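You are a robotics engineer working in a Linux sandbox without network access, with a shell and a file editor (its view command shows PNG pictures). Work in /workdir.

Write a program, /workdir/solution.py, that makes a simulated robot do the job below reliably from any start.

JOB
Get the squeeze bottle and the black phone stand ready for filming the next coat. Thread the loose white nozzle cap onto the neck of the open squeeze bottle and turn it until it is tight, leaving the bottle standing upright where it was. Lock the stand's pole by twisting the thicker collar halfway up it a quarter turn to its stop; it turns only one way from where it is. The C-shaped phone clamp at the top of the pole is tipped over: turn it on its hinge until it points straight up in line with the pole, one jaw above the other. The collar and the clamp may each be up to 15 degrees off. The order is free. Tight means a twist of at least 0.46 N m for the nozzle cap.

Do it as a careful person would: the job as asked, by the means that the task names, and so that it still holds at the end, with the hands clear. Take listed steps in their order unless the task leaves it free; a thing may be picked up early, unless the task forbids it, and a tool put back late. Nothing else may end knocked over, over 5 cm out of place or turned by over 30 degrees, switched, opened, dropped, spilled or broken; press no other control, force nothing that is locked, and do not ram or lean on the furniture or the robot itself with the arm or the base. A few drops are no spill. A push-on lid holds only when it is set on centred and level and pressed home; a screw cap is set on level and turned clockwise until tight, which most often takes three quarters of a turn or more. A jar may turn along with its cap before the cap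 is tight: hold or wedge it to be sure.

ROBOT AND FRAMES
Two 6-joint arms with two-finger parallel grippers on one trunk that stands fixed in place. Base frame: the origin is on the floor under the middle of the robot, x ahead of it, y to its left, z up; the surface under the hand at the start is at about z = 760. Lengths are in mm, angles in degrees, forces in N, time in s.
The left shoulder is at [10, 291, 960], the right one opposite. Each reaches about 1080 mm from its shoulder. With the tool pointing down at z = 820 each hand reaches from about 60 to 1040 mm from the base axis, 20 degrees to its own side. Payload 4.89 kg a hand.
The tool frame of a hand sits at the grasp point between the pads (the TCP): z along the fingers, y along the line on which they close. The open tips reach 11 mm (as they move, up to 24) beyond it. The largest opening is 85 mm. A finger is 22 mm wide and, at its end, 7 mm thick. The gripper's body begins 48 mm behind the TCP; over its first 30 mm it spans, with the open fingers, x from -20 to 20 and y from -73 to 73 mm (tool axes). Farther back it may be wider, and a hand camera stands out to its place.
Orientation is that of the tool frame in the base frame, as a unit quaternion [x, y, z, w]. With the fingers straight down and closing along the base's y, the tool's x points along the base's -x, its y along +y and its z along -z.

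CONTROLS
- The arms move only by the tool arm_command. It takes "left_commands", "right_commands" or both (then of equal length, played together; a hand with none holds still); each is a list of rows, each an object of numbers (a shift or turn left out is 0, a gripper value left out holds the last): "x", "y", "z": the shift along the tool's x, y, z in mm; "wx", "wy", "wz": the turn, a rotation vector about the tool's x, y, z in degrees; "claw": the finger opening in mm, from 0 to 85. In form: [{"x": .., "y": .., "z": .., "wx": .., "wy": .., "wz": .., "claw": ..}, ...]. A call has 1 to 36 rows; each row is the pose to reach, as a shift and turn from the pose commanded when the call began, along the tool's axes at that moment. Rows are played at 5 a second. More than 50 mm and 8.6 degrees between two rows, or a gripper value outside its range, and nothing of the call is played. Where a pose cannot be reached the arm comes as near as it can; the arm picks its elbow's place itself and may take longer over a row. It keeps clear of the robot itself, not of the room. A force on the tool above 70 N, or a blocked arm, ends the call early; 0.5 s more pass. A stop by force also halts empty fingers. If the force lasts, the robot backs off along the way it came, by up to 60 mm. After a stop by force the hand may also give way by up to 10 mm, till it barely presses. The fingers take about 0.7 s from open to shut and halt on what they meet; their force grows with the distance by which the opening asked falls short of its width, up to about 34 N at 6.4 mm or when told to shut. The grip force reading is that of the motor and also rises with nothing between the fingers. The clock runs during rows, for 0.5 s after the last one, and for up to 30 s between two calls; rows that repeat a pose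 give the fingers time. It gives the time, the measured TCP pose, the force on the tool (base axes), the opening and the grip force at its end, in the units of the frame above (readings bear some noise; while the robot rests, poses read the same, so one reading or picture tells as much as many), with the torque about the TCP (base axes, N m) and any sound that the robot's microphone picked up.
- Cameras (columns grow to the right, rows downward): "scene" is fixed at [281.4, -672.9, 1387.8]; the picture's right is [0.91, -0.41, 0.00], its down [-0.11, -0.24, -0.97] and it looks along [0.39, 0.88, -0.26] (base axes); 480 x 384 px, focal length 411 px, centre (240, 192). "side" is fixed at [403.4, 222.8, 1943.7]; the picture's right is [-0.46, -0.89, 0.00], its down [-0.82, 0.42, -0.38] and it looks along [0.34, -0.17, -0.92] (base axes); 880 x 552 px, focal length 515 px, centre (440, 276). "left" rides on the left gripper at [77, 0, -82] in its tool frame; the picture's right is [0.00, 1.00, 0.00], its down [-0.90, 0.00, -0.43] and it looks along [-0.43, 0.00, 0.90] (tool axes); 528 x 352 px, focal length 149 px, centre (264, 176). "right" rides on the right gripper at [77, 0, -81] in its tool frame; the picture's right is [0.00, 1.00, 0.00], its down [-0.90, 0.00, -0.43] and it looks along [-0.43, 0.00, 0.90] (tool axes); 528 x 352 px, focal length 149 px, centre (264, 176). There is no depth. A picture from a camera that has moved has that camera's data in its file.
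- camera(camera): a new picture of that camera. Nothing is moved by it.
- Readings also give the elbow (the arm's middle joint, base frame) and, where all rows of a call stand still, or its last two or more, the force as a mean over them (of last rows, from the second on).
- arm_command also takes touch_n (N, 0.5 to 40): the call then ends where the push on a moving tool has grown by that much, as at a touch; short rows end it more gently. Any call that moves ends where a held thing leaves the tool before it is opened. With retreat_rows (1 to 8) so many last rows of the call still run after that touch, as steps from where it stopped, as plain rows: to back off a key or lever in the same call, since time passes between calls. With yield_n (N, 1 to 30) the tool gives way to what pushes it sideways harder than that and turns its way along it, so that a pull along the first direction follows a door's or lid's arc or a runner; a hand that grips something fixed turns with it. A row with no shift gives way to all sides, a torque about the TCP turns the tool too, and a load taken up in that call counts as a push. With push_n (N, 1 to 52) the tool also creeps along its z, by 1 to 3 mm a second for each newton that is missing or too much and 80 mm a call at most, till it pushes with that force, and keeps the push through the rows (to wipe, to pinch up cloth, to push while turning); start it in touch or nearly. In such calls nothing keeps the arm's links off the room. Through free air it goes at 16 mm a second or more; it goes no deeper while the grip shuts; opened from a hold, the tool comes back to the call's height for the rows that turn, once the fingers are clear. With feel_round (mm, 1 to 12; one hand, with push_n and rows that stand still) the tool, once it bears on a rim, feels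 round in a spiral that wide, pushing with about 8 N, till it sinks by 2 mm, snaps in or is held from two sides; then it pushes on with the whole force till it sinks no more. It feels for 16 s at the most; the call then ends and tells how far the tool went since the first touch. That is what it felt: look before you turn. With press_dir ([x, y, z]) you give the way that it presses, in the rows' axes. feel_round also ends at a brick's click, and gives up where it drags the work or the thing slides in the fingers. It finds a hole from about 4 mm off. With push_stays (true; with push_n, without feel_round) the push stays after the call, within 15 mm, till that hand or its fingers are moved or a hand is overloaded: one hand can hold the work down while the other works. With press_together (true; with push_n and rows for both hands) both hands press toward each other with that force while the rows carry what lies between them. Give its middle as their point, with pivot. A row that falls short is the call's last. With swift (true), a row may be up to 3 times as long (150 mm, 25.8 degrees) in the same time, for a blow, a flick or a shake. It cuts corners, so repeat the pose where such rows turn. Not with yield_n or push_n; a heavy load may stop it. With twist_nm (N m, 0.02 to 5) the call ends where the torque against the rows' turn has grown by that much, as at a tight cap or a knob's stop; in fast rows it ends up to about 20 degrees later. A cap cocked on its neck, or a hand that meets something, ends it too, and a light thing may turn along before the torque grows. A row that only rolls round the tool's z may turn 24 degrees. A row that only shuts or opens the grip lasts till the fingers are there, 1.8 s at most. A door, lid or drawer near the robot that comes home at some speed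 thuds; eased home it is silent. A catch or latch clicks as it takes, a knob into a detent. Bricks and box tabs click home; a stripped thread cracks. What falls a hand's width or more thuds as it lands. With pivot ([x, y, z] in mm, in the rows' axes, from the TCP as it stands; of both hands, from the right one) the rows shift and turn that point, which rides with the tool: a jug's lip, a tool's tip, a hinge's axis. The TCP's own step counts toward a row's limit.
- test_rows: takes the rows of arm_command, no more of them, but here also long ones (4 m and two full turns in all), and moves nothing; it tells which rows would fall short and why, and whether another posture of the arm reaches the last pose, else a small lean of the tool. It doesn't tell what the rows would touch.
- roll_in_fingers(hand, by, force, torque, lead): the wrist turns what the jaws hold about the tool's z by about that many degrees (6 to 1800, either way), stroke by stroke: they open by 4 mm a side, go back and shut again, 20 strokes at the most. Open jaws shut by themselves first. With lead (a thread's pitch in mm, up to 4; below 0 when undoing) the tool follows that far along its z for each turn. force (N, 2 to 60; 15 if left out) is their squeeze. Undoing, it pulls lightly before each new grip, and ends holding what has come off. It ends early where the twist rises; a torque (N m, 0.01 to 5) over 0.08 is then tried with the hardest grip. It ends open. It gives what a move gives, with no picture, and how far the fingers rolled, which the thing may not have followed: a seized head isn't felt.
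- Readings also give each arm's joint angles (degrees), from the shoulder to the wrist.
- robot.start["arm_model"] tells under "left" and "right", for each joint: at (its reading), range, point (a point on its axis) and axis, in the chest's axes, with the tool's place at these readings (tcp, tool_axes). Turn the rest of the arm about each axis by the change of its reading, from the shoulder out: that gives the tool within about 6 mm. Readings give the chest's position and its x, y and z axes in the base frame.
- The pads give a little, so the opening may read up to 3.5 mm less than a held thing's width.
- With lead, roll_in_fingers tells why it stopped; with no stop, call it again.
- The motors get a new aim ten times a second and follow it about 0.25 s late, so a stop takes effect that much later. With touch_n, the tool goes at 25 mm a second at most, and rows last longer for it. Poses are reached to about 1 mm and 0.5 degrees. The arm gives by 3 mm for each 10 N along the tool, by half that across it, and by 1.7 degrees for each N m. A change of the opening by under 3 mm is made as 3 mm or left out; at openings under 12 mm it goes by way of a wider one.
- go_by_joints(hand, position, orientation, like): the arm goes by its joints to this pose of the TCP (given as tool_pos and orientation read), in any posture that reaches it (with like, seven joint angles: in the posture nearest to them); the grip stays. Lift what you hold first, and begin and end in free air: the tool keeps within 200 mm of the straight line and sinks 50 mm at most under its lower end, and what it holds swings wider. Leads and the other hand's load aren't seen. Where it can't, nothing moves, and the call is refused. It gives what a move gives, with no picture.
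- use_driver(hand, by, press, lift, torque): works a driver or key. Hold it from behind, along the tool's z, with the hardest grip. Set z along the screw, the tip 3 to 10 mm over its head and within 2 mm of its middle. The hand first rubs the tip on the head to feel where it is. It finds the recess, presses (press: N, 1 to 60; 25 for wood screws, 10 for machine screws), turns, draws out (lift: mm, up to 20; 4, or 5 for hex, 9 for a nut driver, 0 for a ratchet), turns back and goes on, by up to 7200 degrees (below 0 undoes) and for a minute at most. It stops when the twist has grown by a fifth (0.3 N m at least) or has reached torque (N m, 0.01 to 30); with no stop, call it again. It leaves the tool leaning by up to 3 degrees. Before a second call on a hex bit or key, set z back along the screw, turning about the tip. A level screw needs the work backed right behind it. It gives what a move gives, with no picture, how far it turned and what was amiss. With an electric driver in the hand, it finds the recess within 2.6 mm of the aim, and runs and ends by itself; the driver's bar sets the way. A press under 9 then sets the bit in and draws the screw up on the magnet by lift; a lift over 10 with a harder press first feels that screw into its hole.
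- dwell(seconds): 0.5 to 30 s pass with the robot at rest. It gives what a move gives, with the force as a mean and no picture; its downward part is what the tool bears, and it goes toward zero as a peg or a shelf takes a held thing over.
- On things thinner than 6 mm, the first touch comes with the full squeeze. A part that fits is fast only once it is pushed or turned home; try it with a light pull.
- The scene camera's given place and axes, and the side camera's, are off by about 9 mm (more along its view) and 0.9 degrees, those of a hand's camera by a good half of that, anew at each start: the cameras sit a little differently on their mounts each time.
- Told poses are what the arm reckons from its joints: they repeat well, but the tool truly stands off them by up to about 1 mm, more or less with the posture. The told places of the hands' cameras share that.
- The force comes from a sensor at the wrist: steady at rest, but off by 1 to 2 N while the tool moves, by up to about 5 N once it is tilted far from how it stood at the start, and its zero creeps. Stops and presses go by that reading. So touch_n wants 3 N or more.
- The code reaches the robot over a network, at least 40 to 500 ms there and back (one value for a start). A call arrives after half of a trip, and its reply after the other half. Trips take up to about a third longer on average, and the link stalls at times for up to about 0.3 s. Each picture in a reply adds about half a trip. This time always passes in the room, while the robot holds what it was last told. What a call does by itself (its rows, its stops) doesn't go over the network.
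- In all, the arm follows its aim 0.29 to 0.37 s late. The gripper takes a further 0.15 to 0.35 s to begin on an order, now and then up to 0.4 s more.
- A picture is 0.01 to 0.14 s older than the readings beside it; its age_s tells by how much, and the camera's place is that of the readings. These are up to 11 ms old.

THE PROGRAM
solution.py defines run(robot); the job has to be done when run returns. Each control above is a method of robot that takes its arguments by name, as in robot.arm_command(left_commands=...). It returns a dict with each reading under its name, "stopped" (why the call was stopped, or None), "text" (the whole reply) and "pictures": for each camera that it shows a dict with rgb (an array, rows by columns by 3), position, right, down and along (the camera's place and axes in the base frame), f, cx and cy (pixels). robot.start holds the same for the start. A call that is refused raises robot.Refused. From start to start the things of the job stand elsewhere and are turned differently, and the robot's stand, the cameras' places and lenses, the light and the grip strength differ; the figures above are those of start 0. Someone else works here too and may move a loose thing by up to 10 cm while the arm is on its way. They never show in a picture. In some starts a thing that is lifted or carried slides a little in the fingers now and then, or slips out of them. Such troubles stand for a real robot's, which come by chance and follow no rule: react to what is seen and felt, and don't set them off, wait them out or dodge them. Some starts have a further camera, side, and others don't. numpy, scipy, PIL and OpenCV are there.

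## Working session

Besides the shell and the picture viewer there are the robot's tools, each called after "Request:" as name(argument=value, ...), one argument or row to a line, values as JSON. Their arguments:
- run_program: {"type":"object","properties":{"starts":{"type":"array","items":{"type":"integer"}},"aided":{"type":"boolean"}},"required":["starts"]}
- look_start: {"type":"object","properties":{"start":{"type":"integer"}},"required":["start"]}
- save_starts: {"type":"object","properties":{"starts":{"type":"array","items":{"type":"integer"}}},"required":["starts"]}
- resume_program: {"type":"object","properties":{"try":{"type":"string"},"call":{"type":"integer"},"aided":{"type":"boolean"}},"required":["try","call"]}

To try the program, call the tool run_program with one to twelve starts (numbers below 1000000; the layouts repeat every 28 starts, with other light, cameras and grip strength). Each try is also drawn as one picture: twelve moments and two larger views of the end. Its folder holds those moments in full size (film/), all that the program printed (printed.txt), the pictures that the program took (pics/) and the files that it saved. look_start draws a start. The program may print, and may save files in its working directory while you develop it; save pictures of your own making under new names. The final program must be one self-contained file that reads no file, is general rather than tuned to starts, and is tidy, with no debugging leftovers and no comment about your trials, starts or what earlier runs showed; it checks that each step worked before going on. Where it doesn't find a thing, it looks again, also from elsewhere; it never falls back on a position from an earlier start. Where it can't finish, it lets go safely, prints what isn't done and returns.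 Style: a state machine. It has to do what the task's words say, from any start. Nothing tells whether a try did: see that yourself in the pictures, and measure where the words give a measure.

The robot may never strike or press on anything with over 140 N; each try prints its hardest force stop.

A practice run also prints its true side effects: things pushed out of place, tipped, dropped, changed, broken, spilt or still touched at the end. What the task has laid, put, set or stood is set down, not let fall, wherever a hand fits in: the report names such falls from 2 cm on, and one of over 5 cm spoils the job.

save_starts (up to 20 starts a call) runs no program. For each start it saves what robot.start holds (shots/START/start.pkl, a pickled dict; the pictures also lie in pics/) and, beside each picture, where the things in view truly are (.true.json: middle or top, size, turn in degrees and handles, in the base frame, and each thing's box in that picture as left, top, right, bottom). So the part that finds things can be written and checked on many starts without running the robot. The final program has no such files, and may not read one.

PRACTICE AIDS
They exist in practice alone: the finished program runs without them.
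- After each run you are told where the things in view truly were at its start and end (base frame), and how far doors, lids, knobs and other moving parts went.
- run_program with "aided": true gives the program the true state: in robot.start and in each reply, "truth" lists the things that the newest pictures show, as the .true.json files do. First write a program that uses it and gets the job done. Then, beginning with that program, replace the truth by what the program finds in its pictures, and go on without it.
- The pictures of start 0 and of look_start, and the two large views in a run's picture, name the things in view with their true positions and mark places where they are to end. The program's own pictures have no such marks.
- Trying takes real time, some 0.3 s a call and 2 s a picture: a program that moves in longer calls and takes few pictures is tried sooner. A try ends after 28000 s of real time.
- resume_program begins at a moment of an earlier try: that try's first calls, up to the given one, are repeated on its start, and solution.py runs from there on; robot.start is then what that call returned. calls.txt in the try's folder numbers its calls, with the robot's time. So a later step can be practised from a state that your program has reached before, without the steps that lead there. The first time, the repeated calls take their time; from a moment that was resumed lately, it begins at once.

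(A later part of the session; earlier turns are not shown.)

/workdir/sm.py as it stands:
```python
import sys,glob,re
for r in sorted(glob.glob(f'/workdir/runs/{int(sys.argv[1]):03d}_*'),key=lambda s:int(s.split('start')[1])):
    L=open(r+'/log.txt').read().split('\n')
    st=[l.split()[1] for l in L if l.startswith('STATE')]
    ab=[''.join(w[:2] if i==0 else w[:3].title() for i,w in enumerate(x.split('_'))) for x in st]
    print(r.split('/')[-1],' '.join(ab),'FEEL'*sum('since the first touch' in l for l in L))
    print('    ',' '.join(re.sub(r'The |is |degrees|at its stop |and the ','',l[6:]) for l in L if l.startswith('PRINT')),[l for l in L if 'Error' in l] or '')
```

Request:
run_program(
  starts=[11,13,15,17,19,20,21,22,24,25,27,1],
  aided=true,
)

```text
start 11: the program ran to its end; ended at 170 s after 98 calls; force stops 0; side effects: squeeze bottle/cap tipped; picture: runs/013_start11/film.png
truly, at the start (base frame, mm): squeeze bottle middle [606.0, 110.0, 842.0], turned 43.0 degrees; stand twist clutch middle [862.0, 53.0, 971.0], turned to 90.0 degrees (shut 0.0, open 90.0); phone holder middle [880.0, 64.0, 1189.0], turned to 80.0 degrees (shut 0.0, open 80.0)
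truly, at the end (base frame, mm): squeeze bottle middle [606.0, 110.0, 842.0], turned 43.0 degrees; stand twist clutch middle [862.0, 53.0, 971.0], turned to 90.0 degrees (shut 0.0, open 90.0); phone holder middle [880.0, 64.0, 1189.0], turned to 80.0 degrees (shut 0.0, open 80.0); clear cup lid middle [713.0, 283.0, 933.0], turned -90.0 degrees; stand pole middle [861.0, 53.0, 1013.0], slid to 0.1 (shut 0.0, open 130.0); phone holder jaw middle [915.0, 69.0, 1195.0], slid to -0.0 (shut 0.0, open 28.0); crumpled paper scrap middle [726.0, 251.0, 889.0], turned -29.0 degrees; crumpled paper scrap middle [701.0, 249.0, 888.0], turned -118.0 degrees; crumpled paper scrap middle [682.0, 269.0, 891.0], turned -8.0 degrees; crumpled paper scrap middle [742.0, 267.0, 888.0], turned -20.0 degrees; crumpled paper scrap middle [685.0, 290.0, 891.0], turned -54.0 degrees; crumpled paper scrap middle [701.0, 305.0, 892.0], turned 116.0 degrees; crumpled paper scrap middle [725.0, 308.0, 888.0], turned -142.0 degrees; crumpled paper scrap middle [745.0, 282.0, 878.0], turned -160.0 degrees; crumpled paper scrap middle [714.0, 281.0, 869.0], turned 163.0 degrees; crumpled paper scrap middle [736.0, 302.0, 875.0], turned 160.0 degrees
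truly, parts that move: stand twist clutch turns from 0 (shut) to 90 (open) degrees: 90 at the start, 90 to 90 on the way, 90 at the end; phone holder turns from 0 (shut) to 80 (open) degrees: 80 at the start, 80 to 80 on the way, 80 at the end; bottle tip cap turns from 0 (shut) to 100 (open) degrees: 72 at the start, 72 to 73.3 on the way, 73.3 at the end; left turner arm turns from 0 (shut) to 360 (open) degrees: 0 at the start, 0 to 0 on the way, 0 at the end; right turner arm turns from 0 (shut) to 360 (open) degrees: -0 at the start, -0 to -0 on the way, -0 at the end; stand pole slides from 0 (shut) to 130 (open) mm: 0.1 at the start, 0.1 to 0.1 on the way, 0.1 at the end; phone holder jaw slides from 0 (shut) to 28 (open) mm: -0 at the start, -0 to -0 on the way, -0 at the end
Not done: the nozzle cap is not known to be tight on the bottle (FIND_CAP: the nozzle cap was not found).
Not done: the collar is not locked and the clamp is not known to be upright (FIND_STAND: too many attempts).

start 13: the program ran to its end; ended at 136 s after 72 calls; force stops 0; side effects: lamp head is still touched; picture: runs/013_start13/film.png
truly, at the start (base frame, mm): squeeze bottle middle [649.0, 152.0, 842.0], turned -114.0 degrees; stand twist clutch middle [862.0, 53.0, 971.0], turned to 90.0 degrees (shut 0.0, open 90.0); phone holder middle [880.0, 64.0, 1189.0], turned to 80.0 degrees (shut 0.0, open 80.0)
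truly, at the end (base frame, mm): squeeze bottle middle [651.0, 149.0, 842.0], turned -117.0 degrees; stand twist clutch middle [862.0, 53.0, 971.0], turned to 90.0 degrees (shut 0.0, open 90.0); phone holder middle [880.0, 64.0, 1189.0], turned to 80.0 degrees (shut 0.0, open 80.0); stand pole middle [861.0, 53.0, 1013.0], slid to 0.1 (shut 0.0, open 130.0); bottle tip cap middle [654.0, 176.0, 944.0], turned to 72.6 degrees (shut 0.0, open 100.0); clear cup lid middle [713.0, 283.0, 933.0], turned -90.0 degrees; nozzle cap middle [651.0, 149.0, 935.0], turned -83.0 degrees; used medicine cup middle [840.0, -88.0, 781.0], turned -90.0 degrees; phone holder jaw middle [915.0, 69.0, 1195.0], slid to -0.0 (shut 0.0, open 28.0); blue motor lead middle [863.0, -145.0, 797.0]; crumpled paper scrap middle [726.0, 251.0, 889.0], turned -29.0 degrees; crumpled paper scrap middle [701.0, 250.0, 888.0], turned -118.0 degrees; crumpled paper scrap middle [682.0, 269.0, 891.0], turned -8.0 degrees; crumpled paper scrap middle [742.0, 268.0, 888.0], turned -20.0 degrees; crumpled paper scrap middle [685.0, 290.0, 891.0], turned -54.0 degrees; crumpled paper scrap middle [701.0, 305.0, 892.0], turned 116.0 degrees
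truly, parts that move: stand twist clutch turns from 0 (shut) to 90 (open) degrees: 90 at the start, 90 to 90 on the way, 90 at the end; phone holder turns from 0 (shut) to 80 (open) degrees: 80 at the start, 80 to 80 on the way, 80 at the end; left turner arm turns from 0 (shut) to 360 (open) degrees: 0 at the start, 0 to 0 on the way, 0 at the end; right turner arm turns from 0 (shut) to 360 (open) degrees: -0 at the start, -0 to -0 on the way, -0 at the end; bottle tip cap turns from 0 (shut) to 100 (open) degrees: 72 at the start, 72 to 72.6 on the way, 72.6 at the end; stand pole slides from 0 (shut) to 130 (open) mm: 0.1 at the start, 0.1 to 0.1 on the way, 0.1 at the end; phone holder jaw slides from 0 (shut) to 28 (open) mm: -0 at the start, -0 to -0 on the way, -0 at the end
The cap is tight: 0.74 N m after 355 degrees, 4.0 mm down.
Not done: the collar is not locked and the clamp is not known to be upright (HOLD_COLLAR: the right hand could not reach [ 825.   -6. 1002.]).

start 15: the program ran to its end; ended at 202 s after 96 calls; force stops 0; side effects: none; picture: runs/013_start15/film.png
truly, at the start (base frame, mm): squeeze bottle middle [594.0, 247.0, 842.0], turned -26.0 degrees; stand twist clutch middle [862.0, 53.0, 971.0], turned to 90.0 degrees (shut 0.0, open 90.0); phone holder middle [880.0, 64.0, 1189.0], turned to 80.0 degrees (shut 0.0, open 80.0)
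truly, at the end (base frame, mm): squeeze bottle middle [594.0, 246.0, 842.0], turned -27.0 degrees; stand twist clutch middle [862.0, 51.0, 971.0], turned to 1.3 degrees (shut 0.0, open 90.0); phone holder middle [860.0, 62.0, 1208.0], turned to 0.0 degrees (shut 0.0, open 80.0); clear cup lid middle [713.0, 283.0, 933.0], turned -90.0 degrees; stand pole middle [862.0, 51.0, 1014.0], slid to 1.1 (shut 0.0, open 130.0); phone holder jaw middle [860.0, 68.0, 1244.0], slid to -0.0 (shut 0.0, open 28.0); bottle tip cap middle [597.0, 274.0, 944.0], turned to 72.6 degrees (shut 0.0, open 100.0); nozzle cap middle [594.0, 246.0, 935.0], turned -81.0 degrees; crumpled paper scrap middle [726.0, 251.0, 889.0], turned -29.0 degrees; crumpled paper scrap middle [701.0, 249.0, 888.0], turned -118.0 degrees; crumpled paper scrap middle [682.0, 269.0, 891.0], turned -8.0 degrees; crumpled paper scrap middle [742.0, 267.0, 888.0], turned -20.0 degrees; crumpled paper scrap middle [685.0, 290.0, 891.0], turned -54.0 degrees; crumpled paper scrap middle [701.0, 305.0, 892.0], turned 116.0 degrees; crumpled paper scrap middle [689.0, 259.0, 878.0], turned -124.0 degrees; crumpled paper scrap middle [714.0, 247.0, 875.0], turned 99.0 degrees
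truly, parts that move: stand twist clutch turns from 0 (shut) to 90 (open) degrees: 90 at the start, 1.2 to 90 on the way, 1.3 at the end; phone holder turns from 0 (shut) to 80 (open) degrees: 80 at the start, -0 to 80 on the way, 0 at the end; left turner arm turns from 0 (shut) to 360 (open) degrees: 0 at the start, 0 to 0 on the way, 0 at the end; right turner arm turns from 0 (shut) to 360 (open) degrees: -0 at the start, -0 to -0 on the way, -0 at the end; bottle tip cap turns from 0 (shut) to 100 (open) degrees: 72 at the start, 72 to 72.6 on the way, 72.6 at the end; stand pole slides from 0 (shut) to 130 (open) mm: 0.1 at the start, -0 to 1.3 on the way, 1.1 at the end; phone holder jaw slides from 0 (shut) to 28 (open) mm: -0 at the start, -0 to -0 on the way, -0 at the end; heat gun button slides from 0 (shut) to 2 (open) mm: -0 at the start, -0 to -0 on the way, -0 at the end
The cap is tight: 0.75 N m after 353 degrees, 2.8 mm down.
The collar is at its stop after 91 degrees, and the clamp is 1 degrees off the pole.

start 17: the program ran to its end; ended at 193 s after 96 calls; force stops 0; side effects: none; picture: runs/013_start17/film.png
truly, at the start (base frame, mm): squeeze bottle middle [586.0, 205.0, 842.0], turned -4.0 degrees; stand twist clutch middle [862.0, 53.0, 971.0], turned to 90.0 degrees (shut 0.0, open 90.0); phone holder middle [880.0, 64.0, 1189.0], turned to 80.0 degrees (shut 0.0, open 80.0)
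truly, at the end (base frame, mm): squeeze bottle middle [586.0, 205.0, 842.0], turned -3.0 degrees; stand twist clutch middle [860.0, 53.0, 971.0], turned to 1.7 degrees (shut 0.0, open 90.0); phone holder middle [857.0, 64.0, 1209.0], turned to 0.0 degrees (shut 0.0, open 80.0); clear cup lid middle [713.0, 283.0, 933.0], turned -90.0 degrees; stand pole middle [860.0, 53.0, 1015.0], slid to 2.2 (shut 0.0, open 130.0); bottle tip cap middle [589.0, 232.0, 944.0], turned to 72.5 degrees (shut 0.0, open 100.0); phone holder jaw middle [858.0, 70.0, 1245.0], slid to -0.0 (shut 0.0, open 28.0); nozzle cap middle [586.0, 205.0, 935.0], turned -83.0 degrees; crumpled paper scrap middle [682.0, 269.0, 891.0], turned -8.0 degrees; crumpled paper scrap middle [742.0, 267.0, 888.0], turned -20.0 degrees; crumpled paper scrap middle [685.0, 290.0, 891.0], turned -54.0 degrees; crumpled paper scrap middle [701.0, 305.0, 892.0], turned 116.0 degrees; crumpled paper scrap middle [725.0, 308.0, 888.0], turned -142.0 degrees; crumpled paper scrap middle [714.0, 281.0, 869.0], turned 163.0 degrees; crumpled paper scrap middle [736.0, 302.0, 875.0], turned 160.0 degrees; crumpled paper scrap middle [726.0, 276.0, 857.0], turned -1.0 degrees
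truly, parts that move: stand twist clutch turns from 0 (shut) to 90 (open) degrees: 90 at the start, 1.4 to 90 on the way, 1.7 at the end; phone holder turns from 0 (shut) to 80 (open) degrees: 80 at the start, -0 to 80 on the way, 0 at the end; bottle tip cap turns from 0 (shut) to 100 (open) degrees: 72 at the start, 72 to 72.5 on the way, 72.5 at the end; left turner arm turns from 0 (shut) to 360 (open) degrees: 0 at the start, 0 to 0 on the way, 0 at the end; right turner arm turns from 0 (shut) to 360 (open) degrees: -0 at the start, -0 to -0 on the way, -0 at the end; stand pole slides from 0 (shut) to 130 (open) mm: 0.1 at the start, -0 to 2.7 on the way, 2.2 at the end; phone holder jaw slides from 0 (shut) to 28 (open) mm: -0 at the start, -0 to -0 on the way, -0 at the end; left turner switch turns from -12 (shut) to 12 (open) degrees: -12 at the start, -12 to -12 on the way, -12 at the end
The cap is tight: 0.81 N m after 355 degrees, 3.6 mm down.
The collar is at its stop after 92 degrees, and the clamp is 0 degrees off the pole.

start 19: the program ran to its end; ended at 216 s after 95 calls; force stops 0; side effects: none; picture: runs/013_start19/film.png
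truly, at the start (base frame, mm): squeeze bottle middle [610.0, 131.0, 842.0], turned 103.0 degrees; stand twist clutch middle [862.0, 53.0, 971.0], turned to 90.0 degrees (shut 0.0, open 90.0); phone holder middle [880.0, 64.0, 1189.0], turned to 80.0 degrees (shut 0.0, open 80.0)
truly, at the end (base frame, mm): squeeze bottle middle [610.0, 131.0, 842.0], turned 103.0 degrees; stand twist clutch middle [861.0, 53.0, 971.0], turned to 1.1 degrees (shut 0.0, open 90.0); phone holder middle [859.0, 64.0, 1207.0], turned to -0.0 degrees (shut 0.0, open 80.0); clear cup lid middle [713.0, 283.0, 933.0], turned -90.0 degrees; stand pole middle [861.0, 53.0, 1013.0], slid to 0.3 (shut 0.0, open 130.0); bottle tip cap middle [613.0, 158.0, 944.0], turned to 72.6 degrees (shut 0.0, open 100.0); phone holder jaw middle [859.0, 69.0, 1243.0], slid to -0.0 (shut 0.0, open 28.0); nozzle cap middle [610.0, 131.0, 935.0], turned -81.0 degrees; crumpled paper scrap middle [726.0, 251.0, 889.0], turned -29.0 degrees; crumpled paper scrap middle [701.0, 249.0, 888.0], turned -118.0 degrees; crumpled paper scrap middle [682.0, 269.0, 891.0], turned -8.0 degrees; crumpled paper scrap middle [742.0, 267.0, 888.0], turned -20.0 degrees; crumpled paper scrap middle [685.0, 290.0, 891.0], turned -54.0 degrees; crumpled paper scrap middle [701.0, 305.0, 892.0], turned 116.0 degrees; crumpled paper scrap middle [714.0, 247.0, 875.0], turned 99.0 degrees; crumpled paper scrap middle [725.0, 308.0, 888.0], turned -142.0 degrees
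truly, parts that move: stand twist clutch turns from 0 (shut) to 90 (open) degrees: 90 at the start, 0.7 to 90 on the way, 1.1 at the end; phone holder turns from 0 (shut) to 80 (open) degrees: 80 at the start, -0 to 80 on the way, -0 at the end; bottle tip cap turns from 0 (shut) to 100 (open) degrees: 72 at the start, 72 to 72.6 on the way, 72.6 at the end; left turner arm turns from 0 (shut) to 360 (open) degrees: 0 at the start, 0 to 0 on the way, 0 at the end; right turner arm turns from 0 (shut) to 360 (open) degrees: -0 at the start, -0 to -0 on the way, -0 at the end; stand pole slides from 0 (shut) to 130 (open) mm: 0.1 at the start, -0 to 0.9 on the way, 0.3 at the end; phone holder jaw slides from 0 (shut) to 28 (open) mm: -0 at the start, -0 to -0 on the way, -0 at the end; heat gun button slides from 0 (shut) to 2 (open) mm: -0 at the start, -0 to -0 on the way, -0 at the end
The cap is tight: 0.74 N m after 354 degrees, 3.5 mm down.
The collar is at its stop after 91 degrees, and the clamp is 0 degrees off the pole.

start 20: the program ran to its end; ended at 318 s after 144 calls; force stops 0; side effects: none; picture: runs/013_start20/film.png
truly, at the start (base frame, mm): squeeze bottle middle [663.0, 128.0, 842.0], turned -116.0 degrees; stand twist clutch middle [862.0, 53.0, 971.0], turned to 90.0 degrees (shut 0.0, open 90.0); phone holder middle [880.0, 64.0, 1189.0], turned to 80.0 degrees (shut 0.0, open 80.0)
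truly, at the end (base frame, mm): squeeze bottle middle [665.0, 126.0, 842.0], turned -125.0 degrees; stand twist clutch middle [862.0, 52.0, 971.0], turned to 0.2 degrees (shut 0.0, open 90.0); phone holder middle [860.0, 63.0, 1207.0], turned to 0.2 degrees (shut 0.0, open 80.0); bottle tip cap middle [672.0, 152.0, 944.0], turned to 73.3 degrees (shut 0.0, open 100.0); clear cup lid middle [713.0, 283.0, 933.0], turned -90.0 degrees; stand pole middle [862.0, 52.0, 1013.0], slid to -0.0 (shut 0.0, open 130.0); phone holder jaw middle [860.0, 69.0, 1243.0], slid to -0.0 (shut 0.0, open 28.0); nozzle cap middle [665.0, 126.0, 935.0], turned -93.0 degrees; crumpled paper scrap middle [726.0, 251.0, 889.0], turned -29.0 degrees; crumpled paper scrap middle [701.0, 249.0, 888.0], turned -118.0 degrees; crumpled paper scrap middle [682.0, 269.0, 891.0], turned -8.0 degrees; crumpled paper scrap middle [742.0, 267.0, 888.0], turned -20.0 degrees; crumpled paper scrap middle [685.0, 290.0, 891.0], turned -54.0 degrees; crumpled paper scrap middle [689.0, 259.0, 878.0], turned -124.0 degrees; crumpled paper scrap middle [714.0, 247.0, 875.0], turned 99.0 degrees; crumpled paper scrap middle [736.0, 256.0, 874.0], turned 176.0 degrees
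truly, parts that move: stand twist clutch turns from 0 (shut) to 90 (open) degrees: 90 at the start, 0.1 to 90 on the way, 0.2 at the end; phone holder turns from 0 (shut) to 80 (open) degrees: 80 at the start, 0 to 80 on the way, 0.2 at the end; bottle tip cap turns from 0 (shut) to 100 (open) degrees: 72 at the start, 72 to 73.3 on the way, 73.3 at the end; left turner arm turns from 0 (shut) to 360 (open) degrees: 0 at the start, 0 to 0 on the way, 0 at the end; right turner arm turns from 0 (shut) to 360 (open) degrees: -0 at the start, -0 to -0 on the way, -0 at the end; stand pole slides from 0 (shut) to 130 (open) mm: 0.1 at the start, -0 to 0.1 on the way, -0 at the end; work lamp head turns from 0 (shut) to 45 (open) degrees: 0 at the start, 0 to 0 on the way, 0 at the end; right turner switch turns from -12 (shut) to 12 (open) degrees: -12 at the start, -12 to -12 on the way, -12 at the end
The cap is tight: 0.82 N m after 366 degrees, 3.1 mm down.
The collar is at its stop after 90 degrees, and the clamp is 0 degrees off the pole.

start 21: the program ran to its end; ended at 205 s after 97 calls; force stops 0; side effects: none; picture: runs/013_start21/film.png
truly, at the start (base frame, mm): squeeze bottle middle [692.0, 76.0, 842.0], turned 18.0 degrees; stand twist clutch middle [912.0, 3.0, 971.0], turned to 90.0 degrees (shut 0.0, open 90.0); phone holder middle [930.0, 14.0, 1189.0], turned to 80.0 degrees (shut 0.0, open 80.0)
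truly, at the end (base frame, mm): squeeze bottle middle [692.0, 76.0, 842.0], turned 18.0 degrees; stand twist clutch middle [913.0, 3.0, 971.0], turned to 0.6 degrees (shut 0.0, open 90.0); phone holder middle [911.0, 15.0, 1207.0], turned to 0.0 degrees (shut 0.0, open 80.0); bottle tip cap middle [697.0, 103.0, 944.0], turned to 72.6 degrees (shut 0.0, open 100.0); clear cup lid middle [763.0, 233.0, 933.0], turned -90.0 degrees; stand pole middle [913.0, 3.0, 1013.0], slid to -0.0 (shut 0.0, open 130.0); phone holder jaw middle [911.0, 20.0, 1243.0], slid to -0.0 (shut 0.0, open 28.0); nozzle cap middle [692.0, 76.0, 935.0], turned -87.0 degrees; crumpled paper scrap middle [776.0, 201.0, 889.0], turned -29.0 degrees; crumpled paper scrap middle [751.0, 200.0, 888.0], turned -118.0 degrees; crumpled paper scrap middle [732.0, 219.0, 891.0], turned -8.0 degrees; crumpled paper scrap middle [792.0, 218.0, 888.0], turned -20.0 degrees; crumpled paper scrap middle [735.0, 240.0, 891.0], turned -54.0 degrees; crumpled paper scrap middle [751.0, 255.0, 892.0], turned 116.0 degrees; crumpled paper scrap middle [739.0, 209.0, 878.0], turned -124.0 degrees; crumpled paper scrap middle [764.0, 197.0, 875.0], turned 99.0 degrees
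truly, parts that move: stand twist clutch turns from 0 (shut) to 90 (open) degrees: 90 at the start, 0.4 to 90 on the way, 0.6 at the end; phone holder turns from 0 (shut) to 80 (open) degrees: 80 at the start, -0 to 80 on the way, 0 at the end; bottle tip cap turns from 0 (shut) to 100 (open) degrees: 72 at the start, 72 to 72.6 on the way, 72.6 at the end; left turner arm turns from 0 (shut) to 360 (open) degrees: 0 at the start, 0 to 0 on the way, 0 at the end; right turner arm turns from 0 (shut) to 360 (open) degrees: -0 at the start, -0 to -0 on the way, -0 at the end; stand pole slides from 0 (shut) to 130 (open) mm: 0.1 at the start, -0 to 0.1 on the way, -0 at the end; phone holder jaw slides from 0 (shut) to 28 (open) mm: -0 at the start, -0 to -0 on the way, -0 at the end; heat gun button slides from 0 (shut) to 2 (open) mm: -0 at the start, -0 to -0 on the way, -0 at the end
The cap is tight: 0.82 N m after 358 degrees, 3.5 mm down.
The collar is at its stop after 94 degrees, and the clamp is 0 degrees off the pole.

start 22: the program ran to its end; ended at 210 s after 96 calls; force stops 0; side effects: none; picture: runs/013_start22/film.png
truly, at the start (base frame, mm): squeeze bottle middle [658.0, 124.0, 842.0], turned -71.0 degrees; stand twist clutch middle [862.0, 53.0, 971.0], turned to 90.0 degrees (shut 0.0, open 90.0); phone holder middle [880.0, 64.0, 1189.0], turned to 80.0 degrees (shut 0.0, open 80.0)
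truly, at the end (base frame, mm): squeeze bottle middle [659.0, 124.0, 842.0], turned -73.0 degrees; stand twist clutch middle [863.0, 53.0, 971.0], turned to 1.4 degrees (shut 0.0, open 90.0); phone holder middle [860.0, 64.0, 1207.0], turned to 0.4 degrees (shut 0.0, open 80.0); bottle tip cap middle [662.0, 151.0, 944.0], turned to 72.6 degrees (shut 0.0, open 100.0); clear cup lid middle [713.0, 283.0, 933.0], turned -90.0 degrees; stand pole middle [862.0, 53.0, 1013.0], slid to -0.0 (shut 0.0, open 130.0); phone holder jaw middle [861.0, 70.0, 1243.0], slid to -0.0 (shut 0.0, open 28.0); nozzle cap middle [659.0, 124.0, 935.0], turned -83.0 degrees; steel drying cup middle [713.0, 279.0, 848.0], turned -90.0 degrees; left turner arm middle [552.0, -220.0, 858.0], turned to 0.0 degrees (shut 0.0, open 360.0); left cup turner middle [673.0, -215.0, 825.0], turned -88.0 degrees; blue motor lead middle [863.0, -145.0, 797.0]; used medicine cup middle [840.0, -88.0, 781.0], turned -90.0 degrees; stemless wine tumbler middle [872.0, -226.0, 802.0], turned -90.0 degrees; work lamp head middle [828.0, -445.0, 1186.0], turned to 0.0 degrees (shut 0.0, open 45.0); top-coated pen barrel middle [654.0, -4.0, 767.0], turned 127.0 degrees
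truly, parts that move: stand twist clutch turns from 0 (shut) to 90 (open) degrees: 90 at the start, 1.1 to 90 on the way, 1.4 at the end; phone holder turns from 0 (shut) to 80 (open) degrees: 80 at the start, 0.4 to 80 on the way, 0.4 at the end; bottle tip cap turns from 0 (shut) to 100 (open) degrees: 72 at the start, 72 to 72.6 on the way, 72.6 at the end; left turner arm turns from 0 (shut) to 360 (open) degrees: 0 at the start, 0 to 0 on the way, 0 at the end; right turner arm turns from 0 (shut) to 360 (open) degrees: -0 at the start, -0 to -0 on the way, -0 at the end; work lamp head turns from 0 (shut) to 45 (open) degrees: 0 at the start, 0 to 0 on the way, 0 at the end; stand pole slides from 0 (shut) to 130 (open) mm: 0.1 at the start, -0 to 0.1 on the way, -0 at the end; heat gun button slides from 0 (shut) to 2 (open) mm: -0 at the start, -0 to -0 on the way, -0 at the end
The cap is tight: 0.76 N m after 354 degrees, 3.3 mm down.
The collar is at its stop after 92 degrees, and the clamp is 0 degrees off the pole.

start 24: the program ran to its end; ended at 231 s after 104 calls; force stops 0; side effects: none; picture: runs/013_start24/film.png
truly, at the start (base frame, mm): squeeze bottle middle [622.0, 203.0, 842.0], turned -154.0 degrees; stand twist clutch middle [862.0, 103.0, 971.0], turned to 90.0 degrees (shut 0.0, open 90.0); phone holder middle [880.0, 114.0, 1189.0], turned to 80.0 degrees (shut 0.0, open 80.0)
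truly, at the end (base frame, mm): squeeze bottle middle [621.0, 203.0, 842.0], turned -151.0 degrees; stand twist clutch middle [862.0, 103.0, 971.0], turned to 90.0 degrees (shut 0.0, open 90.0); phone holder middle [880.0, 114.0, 1189.0], turned to 80.0 degrees (shut 0.0, open 80.0); stand pole middle [861.0, 103.0, 1013.0], slid to 0.1 (shut 0.0, open 130.0); clear cup lid middle [713.0, 333.0, 933.0], turned -90.0 degrees; bottle tip cap middle [623.0, 230.0, 944.0], turned to 72.7 degrees (shut 0.0, open 100.0); phone holder jaw middle [915.0, 119.0, 1195.0], slid to -0.0 (shut 0.0, open 28.0); nozzle cap middle [621.0, 203.0, 935.0], turned -80.0 degrees; crumpled paper scrap middle [726.0, 301.0, 889.0], turned -29.0 degrees; crumpled paper scrap middle [701.0, 299.0, 888.0], turned -118.0 degrees; crumpled paper scrap middle [682.0, 319.0, 891.0], turned -8.0 degrees; crumpled paper scrap middle [742.0, 317.0, 888.0], turned -20.0 degrees; crumpled paper scrap middle [685.0, 340.0, 891.0], turned -54.0 degrees; crumpled paper scrap middle [701.0, 355.0, 892.0], turned 116.0 degrees; crumpled paper scrap middle [725.0, 358.0, 888.0], turned -142.0 degrees; crumpled paper scrap middle [745.0, 332.0, 878.0], turned -160.0 degrees
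truly, parts that move: stand twist clutch turns from 0 (shut) to 90 (open) degrees: 90 at the start, 90 to 90 on the way, 90 at the end; phone holder turns from 0 (shut) to 80 (open) degrees: 80 at the start, 80 to 80 on the way, 80 at the end; bottle tip cap turns from 0 (shut) to 100 (open) degrees: 72 at the start, 72 to 72.7 on the way, 72.7 at the end; left turner arm turns from 0 (shut) to 360 (open) degrees: 0 at the start, 0 to 0 on the way, 0 at the end; right turner arm turns from 0 (shut) to 360 (open) degrees: -0 at the start, -0 to -0 on the way, -0 at the end; stand pole slides from 0 (shut) to 130 (open) mm: 0.1 at the start, 0.1 to 0.1 on the way, 0.1 at the end; phone holder jaw slides from 0 (shut) to 28 (open) mm: -0 at the start, -0 to -0 on the way, -0 at the end
The cap is tight: 0.80 N m after 354 degrees, 3.7 mm down.
Not done: the collar is not locked and the clamp is not known to be upright (FIND_STAND: too many attempts).

start 25: the program ran to its end; ended at 204 s after 96 calls; force stops 0; side effects: none; picture: runs/013_start25/film.png
truly, at the start (base frame, mm): squeeze bottle middle [613.0, 230.0, 842.0], turned -8.0 degrees; stand twist clutch middle [862.0, 53.0, 971.0], turned to 90.0 degrees (shut 0.0, open 90.0); phone holder middle [880.0, 64.0, 1189.0], turned to 80.0 degrees (shut 0.0, open 80.0)
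truly, at the end (base frame, mm): squeeze bottle middle [614.0, 229.0, 842.0], turned -10.0 degrees; stand twist clutch middle [863.0, 52.0, 971.0], turned to 0.5 degrees (shut 0.0, open 90.0); phone holder middle [861.0, 63.0, 1207.0], turned to 0.0 degrees (shut 0.0, open 80.0); clear cup lid middle [713.0, 283.0, 933.0], turned -90.0 degrees; bottle tip cap middle [618.0, 256.0, 944.0], turned to 72.6 degrees (shut 0.0, open 100.0); stand pole middle [863.0, 52.0, 1013.0], slid to 0.0 (shut 0.0, open 130.0); phone holder jaw middle [861.0, 68.0, 1243.0], slid to -0.0 (shut 0.0, open 28.0); nozzle cap middle [614.0, 229.0, 935.0], turned -83.0 degrees; crumpled paper scrap middle [726.0, 251.0, 889.0], turned -29.0 degrees; crumpled paper scrap middle [701.0, 249.0, 888.0], turned -118.0 degrees; crumpled paper scrap middle [682.0, 269.0, 891.0], turned -8.0 degrees; crumpled paper scrap middle [742.0, 267.0, 888.0], turned -20.0 degrees; crumpled paper scrap middle [685.0, 290.0, 891.0], turned -54.0 degrees; crumpled paper scrap middle [701.0, 305.0, 892.0], turned 116.0 degrees; crumpled paper scrap middle [689.0, 259.0, 878.0], turned -124.0 degrees; crumpled paper scrap middle [714.0, 247.0, 875.0], turned 99.0 degrees
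truly, parts that move: stand twist clutch turns from 0 (shut) to 90 (open) degrees: 90 at the start, 0.1 to 90 on the way, 0.5 at the end; phone holder turns from 0 (shut) to 80 (open) degrees: 80 at the start, -0 to 80 on the way, 0 at the end; left turner arm turns from 0 (shut) to 360 (open) degrees: 0 at the start, 0 to 0 on the way, 0 at the end; right turner arm turns from 0 (shut) to 360 (open) degrees: -0 at the start, -0 to -0 on the way, -0 at the end; bottle tip cap turns from 0 (shut) to 100 (open) degrees: 72 at the start, 72 to 72.6 on the way, 72.6 at the end; stand pole slides from 0 (shut) to 130 (open) mm: 0.1 at the start, -0 to 0.1 on the way, 0 at the end; phone holder jaw slides from 0 (shut) to 28 (open) mm: -0 at the start, -0 to -0 on the way, -0 at the end; heat gun button slides from 0 (shut) to 2 (open) mm: -0 at the start, -0 to -0 on the way, -0 at the end
The cap is tight: 0.79 N m after 355 degrees, 3.3 mm down.
The collar is at its stop after 91 degrees, and the clamp is 0 degrees off the pole.

start 27: the program ran to its end; ended at 228 s after 112 calls; force stops 0; side effects: none; picture: runs/013_start27/film.png
truly, at the start (base frame, mm): squeeze bottle middle [611.0, 275.0, 842.0], turned -99.0 degrees; stand twist clutch middle [862.0, 3.0, 971.0], turned to 90.0 degrees (shut 0.0, open 90.0); phone holder middle [880.0, 14.0, 1189.0], turned to 80.0 degrees (shut 0.0, open 80.0)
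truly, at the end (base frame, mm): squeeze bottle middle [610.0, 275.0, 842.0], turned -99.0 degrees; stand twist clutch middle [862.0, 2.0, 971.0], turned to 1.2 degrees (shut 0.0, open 90.0); phone holder middle [859.0, 14.0, 1208.0], turned to 0.0 degrees (shut 0.0, open 80.0); clear cup lid middle [713.0, 233.0, 933.0], turned -90.0 degrees; stand pole middle [861.0, 2.0, 1013.0], slid to 0.5 (shut 0.0, open 130.0); phone holder jaw middle [859.0, 19.0, 1243.0], slid to -0.0 (shut 0.0, open 28.0); crumpled paper scrap middle [726.0, 201.0, 889.0], turned -29.0 degrees; crumpled paper scrap middle [701.0, 200.0, 888.0], turned -118.0 degrees; crumpled paper scrap middle [682.0, 219.0, 891.0], turned -8.0 degrees; bottle tip cap middle [613.0, 303.0, 944.0], turned to 72.7 degrees (shut 0.0, open 100.0); crumpled paper scrap middle [742.0, 218.0, 888.0], turned -20.0 degrees; nozzle cap middle [610.0, 275.0, 935.0], turned -82.0 degrees; crumpled paper scrap middle [685.0, 240.0, 891.0], turned -54.0 degrees; crumpled paper scrap middle [701.0, 255.0, 892.0], turned 116.0 degrees; crumpled paper scrap middle [725.0, 258.0, 888.0], turned -142.0 degrees; crumpled paper scrap middle [745.0, 233.0, 878.0], turned -160.0 degrees
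truly, parts that move: stand twist clutch turns from 0 (shut) to 90 (open) degrees: 90 at the start, 0.7 to 90 on the way, 1.2 at the end; phone holder turns from 0 (shut) to 80 (open) degrees: 80 at the start, -0 to 80 on the way, 0 at the end; bottle tip cap turns from 0 (shut) to 100 (open) degrees: 72 at the start, 72 to 72.7 on the way, 72.7 at the end; left turner arm turns from 0 (shut) to 360 (open) degrees: 0 at the start, 0 to 0 on the way, 0 at the end; right turner arm turns from 0 (shut) to 360 (open) degrees: -0 at the start, -0 to -0 on the way, -0 at the end; stand pole slides from 0 (shut) to 130 (open) mm: 0.1 at the start, 0 to 1.1 on the way, 0.5 at the end; phone holder jaw slides from 0 (shut) to 28 (open) mm: -0 at the start, -0 to -0 on the way, -0 at the end; heat gun button slides from 0 (shut) to 2 (open) mm: -0 at the start, -0 to -0 on the way, -0 at the end
The cap is tight: 0.73 N m after 354 degrees, 2.9 mm down.
The collar is at its stop after 91 degrees, and the clamp is 1 degrees off the pole.

start 1: the program ran to its end; ended at 199 s after 96 calls; force stops 0; side effects: none; picture: runs/013_start1/film.png
truly, at the start (base frame, mm): squeeze bottle middle [581.0, 129.0, 842.0], turned -158.0 degrees; stand twist clutch middle [862.0, 53.0, 971.0], turned to 90.0 degrees (shut 0.0, open 90.0); phone holder middle [880.0, 64.0, 1189.0], turned to 80.0 degrees (shut 0.0, open 80.0)
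truly, at the end (base frame, mm): squeeze bottle middle [582.0, 129.0, 842.0], turned -158.0 degrees; stand twist clutch middle [861.0, 53.0, 971.0], turned to 1.1 degrees (shut 0.0, open 90.0); phone holder middle [860.0, 64.0, 1208.0], turned to 1.6 degrees (shut 0.0, open 80.0); clear cup lid middle [713.0, 283.0, 933.0], turned -90.0 degrees; stand pole middle [861.0, 53.0, 1013.0], slid to 0.5 (shut 0.0, open 130.0); phone holder jaw middle [861.0, 70.0, 1243.0], slid to -0.0 (shut 0.0, open 28.0); bottle tip cap middle [585.0, 156.0, 944.0], turned to 72.6 degrees (shut 0.0, open 100.0); crumpled paper scrap middle [726.0, 251.0, 889.0], turned -29.0 degrees; crumpled paper scrap middle [701.0, 249.0, 888.0], turned -118.0 degrees; crumpled paper scrap middle [682.0, 269.0, 891.0], turned -8.0 degrees; nozzle cap middle [582.0, 129.0, 935.0], turned -82.0 degrees; crumpled paper scrap middle [742.0, 267.0, 888.0], turned -20.0 degrees; crumpled paper scrap middle [685.0, 290.0, 891.0], turned -54.0 degrees; crumpled paper scrap middle [701.0, 305.0, 892.0], turned 116.0 degrees; crumpled paper scrap middle [725.0, 308.0, 888.0], turned -142.0 degrees; crumpled paper scrap middle [736.0, 256.0, 874.0], turned 176.0 degrees
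truly, parts that move: stand twist clutch turns from 0 (shut) to 90 (open) degrees: 90 at the start, 1 to 90 on the way, 1.1 at the end; phone holder turns from 0 (shut) to 80 (open) degrees: 80 at the start, 1.3 to 80 on the way, 1.6 at the end; bottle tip cap turns from 0 (shut) to 100 (open) degrees: 72 at the start, 72 to 72.6 on the way, 72.6 at the end; left turner arm turns from 0 (shut) to 360 (open) degrees: 0 at the start, 0 to 0 on the way, 0 at the end; right turner arm turns from 0 (shut) to 360 (open) degrees: -0 at the start, -0 to -0 on the way, -0 at the end; stand pole slides from 0 (shut) to 130 (open) mm: 0.1 at the start, 0 to 0.7 on the way, 0.5 at the end; phone holder jaw slides from 0 (shut) to 28 (open) mm: -0 at the start, -0 to -0 on the way, -0 at the end; heat gun button slides from 0 (shut) to 2 (open) mm: -0 at the start, -0 to -0 on the way, -0 at the end
The cap is tight: 0.76 N m after 354 degrees, 3.5 mm down.
The collar is at its stop after 92 degrees, and the clamp is 1 degrees off the pole.
```

```bash
cd /workdir && python sm.py 13 | grep start; for s in 11 24; do echo == $s; grep -E "FIND|STATE|left the" runs/013_start$s/log.txt | cut -c1-200 | head -50; done; echo == 13;  grep -E "FIND" runs/013_start13/log.txt | cut -c1-200|tail -6; tail -12 runs/013_start13/log.txt | cut -c1-400
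```

```text
013_start1 fiCap piCap liCap fiBot hoBot seCap scCap scCap reCap scCap tiCap reBot faSta fiSta viSta hoCol hoCla raCla loCol loCol loCol reSta viSta FEEL
013_start11 fiCap piCap liCap fiCap piCap liCap fiCap faSta fiSta viSta fiSta viSta fiSta viSta fiSta viSta fiSta viSta fiSta viSta fiSta viSta 
013_start13 fiCap piCap liCap fiBot hoBot seCap scCap scCap reCap scCap tiCap reBot faSta fiSta viSta hoCol FEEL
013_start15 fiCap piCap liCap fiBot hoBot seCap scCap scCap reCap scCap tiCap reBot faSta fiSta viSta hoCol hoCla raCla loCol loCol loCol reSta viSta FEEL
013_start17 fiCap piCap liCap fiBot hoBot seCap scCap scCap reCap scCap tiCap reBot faSta fiSta viSta hoCol hoCla raCla loCol loCol loCol reSta viSta FEEL
013_start19 fiCap piCap liCap fiBot hoBot seCap scCap scCap reCap scCap tiCap reBot faSta fiSta viSta hoCol hoCla raCla loCol loCol loCol reSta viSta 
013_start20 fiCap piCap liCap fiBot hoBot fiBot hoBot fiBot hoBot hoBot fiBot hoBot fiBot hoBot fiBot hoBot seCap scCap scCap reCap scCap tiCap reBot faSta fiSta viSta hoCol hoCla raCla loCol loCol loCol reSta viSta FEEL
013_start21 fiCap piCap liCap fiBot hoBot seCap scCap scCap reCap scCap tiCap reBot faSta fiSta viSta hoCol hoCla raCla loCol loCol loCol reSta viSta FEEL
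013_start22 fiCap piCap liCap fiBot hoBot seCap scCap scCap reCap scCap tiCap reBot faSta fiSta viSta hoCol hoCla raCla loCol loCol loCol reSta viSta FEEL
013_start24 fiCap piCap liCap fiBot hoBot seCap scCap scCap reCap scCap tiCap reBot faSta fiSta viSta fiSta viSta fiSta viSta fiSta viSta fiSta viSta fiSta viSta fiSta viSta FEEL
013_start25 fiCap piCap liCap fiBot hoBot seCap scCap scCap reCap scCap tiCap reBot faSta fiSta viSta hoCol hoCla raCla loCol loCol loCol reSta viSta FEEL
013_start27 fiCap piCap liCap fiBot hoBot fiBot hoBot fiBot hoBot seCap scCap scCap reCap scCap tiCap reBot faSta fiSta viSta hoCol hoCla raCla loCol loCol loCol reSta viSta FEEL
== 11
FIND fit_mount [-5.2  3.4 -0.7  0.   0.   0.3] 0.97 [] 0.4s
FIND fit_mount [ 3.3  0.3 -2.3  0.   0.  -0. ] 0.97 [] 0.4s
STATE find_cap
FIND find_cap (array([449.4, 48.7,760. ]),75.0)  [1,0.25,0.29] 0.4s
STATE pick_cap
FIND find_cap (array([450.2, 49.8,760. ]),75.0)  [1,0.15,0.17] 0.0s
FIND find_cap (array([450.7, 49.9,760. ]),75.0)  [0.88,0.16,0.13] 0.0s
STATE lift_cap
   20 l 36.0 [450,49.9,898.5] F [-0.4,0.2,-0.7] T [-0.03,-0.05,-0.02] w 23.1 1.7 q [29,14,0,112,126,90,118] | o [0.9,1.4,-1.1] -0.11 85.1 ['stopped in row 7 (left hand): the held thing left the tool; 
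STATE find_cap
FIND find_cap (array([476.6, 51.6,760. ]),90.0)  [0.25,0.84,0.49] 0.4s
STATE pick_cap
FIND find_cap (array([477.2, 52.5,760. ]),90.0)  [0.98,0.24,0.18] 0.0s
FIND find_cap (array([477.4, 52.8,760. ]),87.0)  [0.9,0.19,0.11] 0.0s
STATE lift_cap
   37 l 68.0 [439.6,316.2,1009.5] F [-0.1,-0.8,-0.1] T [0.12,-0.03,0] w 0.0 2.1 q [-5,-14,0,122,108,90,90] | o [2,1.1,-1.3] 0.0 85.1 ['heard: thud','stopped in row 10 (left hand): the held thing left 
STATE find_cap
FIND find_cap None  [0.34,0.38,0.36] 0.4s
FIND find_cap None  [0.23,0.34,0.27] 0.1s
FIND find_cap None  [0.28,0,0.48] 0.4s
FIND find_cap None  [0.28,0.48,0.48] 0.2s
FIND find_cap None  [0.3,0.33,0.48] 0.5s
FIND find_cap None  [0.3,0.58,0.48] 0.2s
FIND find_cap None  [0.24,0.31,0.22] 0.6s
FIND find_cap None  [0.24,0.5,0.31] 0.3s
PRINT Not done: the nozzle cap is not known to be tight on the bottle (FIND_CAP: the nozzle cap was not found).
STATE face_stand
STATE find_stand
FIND find_pole [871.5  56.5  -0.3  -0.2   0.    0. ]  [0.97,0.7,0.38] 0.5s
STATE view_stand
FIND find_pole [863.3  51.4  -0.5  -0.4   0.    0. ]  [0.82,0.29,0.51] 0.1s
FIND find_clamp None  [] 1.1s
STATE find_stand
FIND find_pole [873.1  51.5  -0.3  -0.4   0.    0. ]  [0.98,0.15,0.15] 0.5s
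STATE view_stand
FIND find_pole [863.4  51.5  -0.5  -0.4   0.    0. ]  [0.85,0.27,0.45] 0.1s
FIND find_clamp None  [] 1.1s
STATE find_stand
FIND find_pole [869.9  58.5  -0.4  -0.2   0.    0. ]  [0.92,0.21,0.23] 0.4s
STATE view_stand
FIND find_pole [863.4  51.7  -0.5  -0.4   0.    0. ]  [0.85,0.29,0.43] 0.1s
FIND find_clamp None  [] 1.1s
STATE find_stand
FIND find_pole [871.5  56.1  -0.3  -0.2   0.    0. ]  [0.97,0.7,0.29] 0.5s
STATE view_stand
FIND find_pole [863.4  51.6  -0.5  -0.4   0.    0. ]  [0.84,0.27,0.44] 0.1s
FIND find_clamp None  [] 1.2s
STATE find_stand
FIND find_pole [873.2  51.6  -0.2  -0.5   0.    0. ]  [0.98,0.11,0.16] 0.5s
STATE view_stand
== 24
FIND fit_mount [ 0.7 -5.5 -2.1  0.  -0.  -0.1] 0.95 [] 0.4s
FIND fit_mount [-1.9  0.4 -8.8  0.  -0.  -0.1] 0.96 [] 0.3s
STATE find_cap
FIND find_cap (array([449.9, 99.3,760. ]),78.0)  [1,0.26,0.38] 0.3s
STATE pick_cap
FIND find_cap (array([449.1, 98.9,760. ]),75.0)  [1,0.13,0.23] 0.0s
FIND find_cap (array([449.4, 98.5,760. ]),75.0)  [0.87,0.1,0.11] 0.0s
STATE lift_cap
STATE find_bottle
FIND find_bottle [630.2 206.3 760. ]  [0.97,0.92,0.92] 0.4s
STATE hold_bottle
FIND find_bottle [629. 205. 760.]  [0.77,0.77,0.77] 0.0s
FIND find_bottle [628.9 205.  760. ]  [0.77,0.77,0.76] 0.0s
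FIND find_bottle [631.2 203.7 760. ]  [0.76,0.75,0.7] 0.0s
FIND find_bottle [629.6 204.3 760. ]  [0.74,0.71,0.71] 0.0s
FIND find_bottle [628.5 203.2 760. ]  [0.82,0.83,0.7] 0.0s
FIND find_bottle [628.8 203.3 760. ]  [0.86,0.86,0.83] 0.1s
FIND find_seam [624.4 201.1 760. ]  [0.77,0.77,0.77,0.77,0.77] 0.1s
STATE seat_cap
STATE screw_cap
STATE screw_cap
STATE regrip_cap
STATE screw_cap
STATE tighten_cap
STATE release_bottle
STATE face_stand
STATE find_stand
FIND find_pole [877.7 109.7  -0.2  -0.1   0.    0. ]  [0.97,0.29,0.32] 0.5s
STATE view_stand
FIND find_pole [861.5  99.2  -0.1  -0.2   0.    0. ]  [0.73,0.18,0.34] 0.1s
FIND find_clamp None  [] 1.1s
STATE find_stand
FIND find_pole [879.6 102.7  -0.1  -0.6   0.    0. ]  [0.96,0.25,0.16] 0.5s
STATE view_stand
FIND find_pole [861.5  99.2  -0.1  -0.3   0.    0. ]  [0.72,0.28,0.08] 0.1s
FIND find_clamp None  [] 1.1s
STATE find_stand
FIND find_pole [874.2 112.7  -0.4   0.    0.    0. ]  [0.96,0.19,0.2] 0.5s
STATE view_stand
FIND find_pole [861.4  99.5  -0.1  -0.3   0.    0. ]  [0.71,0.21,0.34] 0.1s
FIND find_clamp None  [] 1.2s
STATE find_stand
FIND find_pole [877.3 109.7  -0.2  -0.1   0.    0. ]  [0.97,0.28,0.34] 0.5s
STATE view_stand
FIND find_pole [861.5  99.4  -0.1  -0.2   0.    0. ]  [0.72,0.19,0.34] 0.1s
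FIND find_clamp None  [] 1.2s
STATE find_stand
FIND find_pole [879.8 102.8  -0.   -0.6   0.    0. ]  [0.96,0.26,0.18] 0.5s
STATE view_stand
FIND find_pole [861.5  99.   -0.1  -0.2   0.    0. ]  [0.73,0.29,0.07] 0.1s
== 13
FIND find_bottle [653.8 150.5 760. ]  [0.95,0.94,0.95] 0.1s
FIND find_seam [652.2 148.8 760. ]  [0.78,0.78,0.77,0.77,0.4] 0.0s
FIND find_pole [872.6  53.7  -0.3   0.8   0.    0. ]  [0.99,0.33,0.22] 0.5s
FIND find_pole [866.5  52.9  -1.2   0.1   0.    0. ]  [0.94,0.23,0.29] 0.1s
FIND find_clamp [866.5  52.9  -1.3   0.1   0.6  78.7]  [] 1.2s
FIND find_pole [865.4  54.   -1.2   0.3   0.    0. ]  [0.98,0.99,0.2] 0.1s
   66 l 129.9 [717.9,209.9,1140.9] F [-2.4,1.6,0.4] T [0,0.1,0.09] w 85.1 0.1 q [-11,14,0,96,20,-34,0] | o [-1.8,-3,-1.6] 0.11 84.7 
PIC 17_r_view_stand [([651,149,935],-83,0),([651,149,842],-117,0)] [([862,53,971],90.0),([859,53,1186],80.0)]
PIC 18_l_view_stand [([651,149,935],-83,0),([651,149,842],-117,0)] [([862,53,971],90.0),([859,53,1186],80.0)]
FIND find_pole [866.5  52.9  -1.2   0.1   0.    0. ]  [0.94,0.23,0.29] 0.1s
FIND find_clamp [866.5  52.9  -1.3   0.1   0.6  78.7]  [] 1.2s
STATE hold_collar
   69 r 133.3 [783.5,-65.7,1022] F [-1,-2.2,-0.5] T [0.13,-0.15,0.1] w 84.7 0.1 q [3,38,0,69,-6,-40,-18] | o [-2.4,1.7,0.2] 0.07 85.1 
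   70 r 134.4 [783.6,-65.8,1022.1] F [-0.9,-2,-0.7] T [0.15,-0.15,0.1] w 84.7 0.0 q [3,38,0,69,-6,-40,-18] | o [-2.2,1.4,0] 0.09 85.1 
PIC 19_r_hold_collar [([651,149,935],-83,0),([651,149,842],-117,0)] [([862,53,971],90.0),([859,53,1186],80.0)]
FIND find_pole [865.4  54.   -1.2   0.3   0.    0. ]  [0.98,0.99,0.2] 0.1s
   72 r 135.5 [786.5,-60.9,1020] F [-0.7,-2,-0.5] T [0.11,-0.13,0.1] w 84.7 0.1 q [3,39,0,68,-6,-40,-18] | o [-2.2,1.9,0.7] 0.05 85.1 ['the right forearm leant on something,up to 20 N','stops so far: 1','stopped in row 2 (right hand): the arm was blocked; the commanded pose is now the measured one']
PRINT Not done: the collar is not locked and the clamp is not known to be upright (HOLD_COLLAR: the right hand could not reach [ 825.   -6. 1002.]).
```

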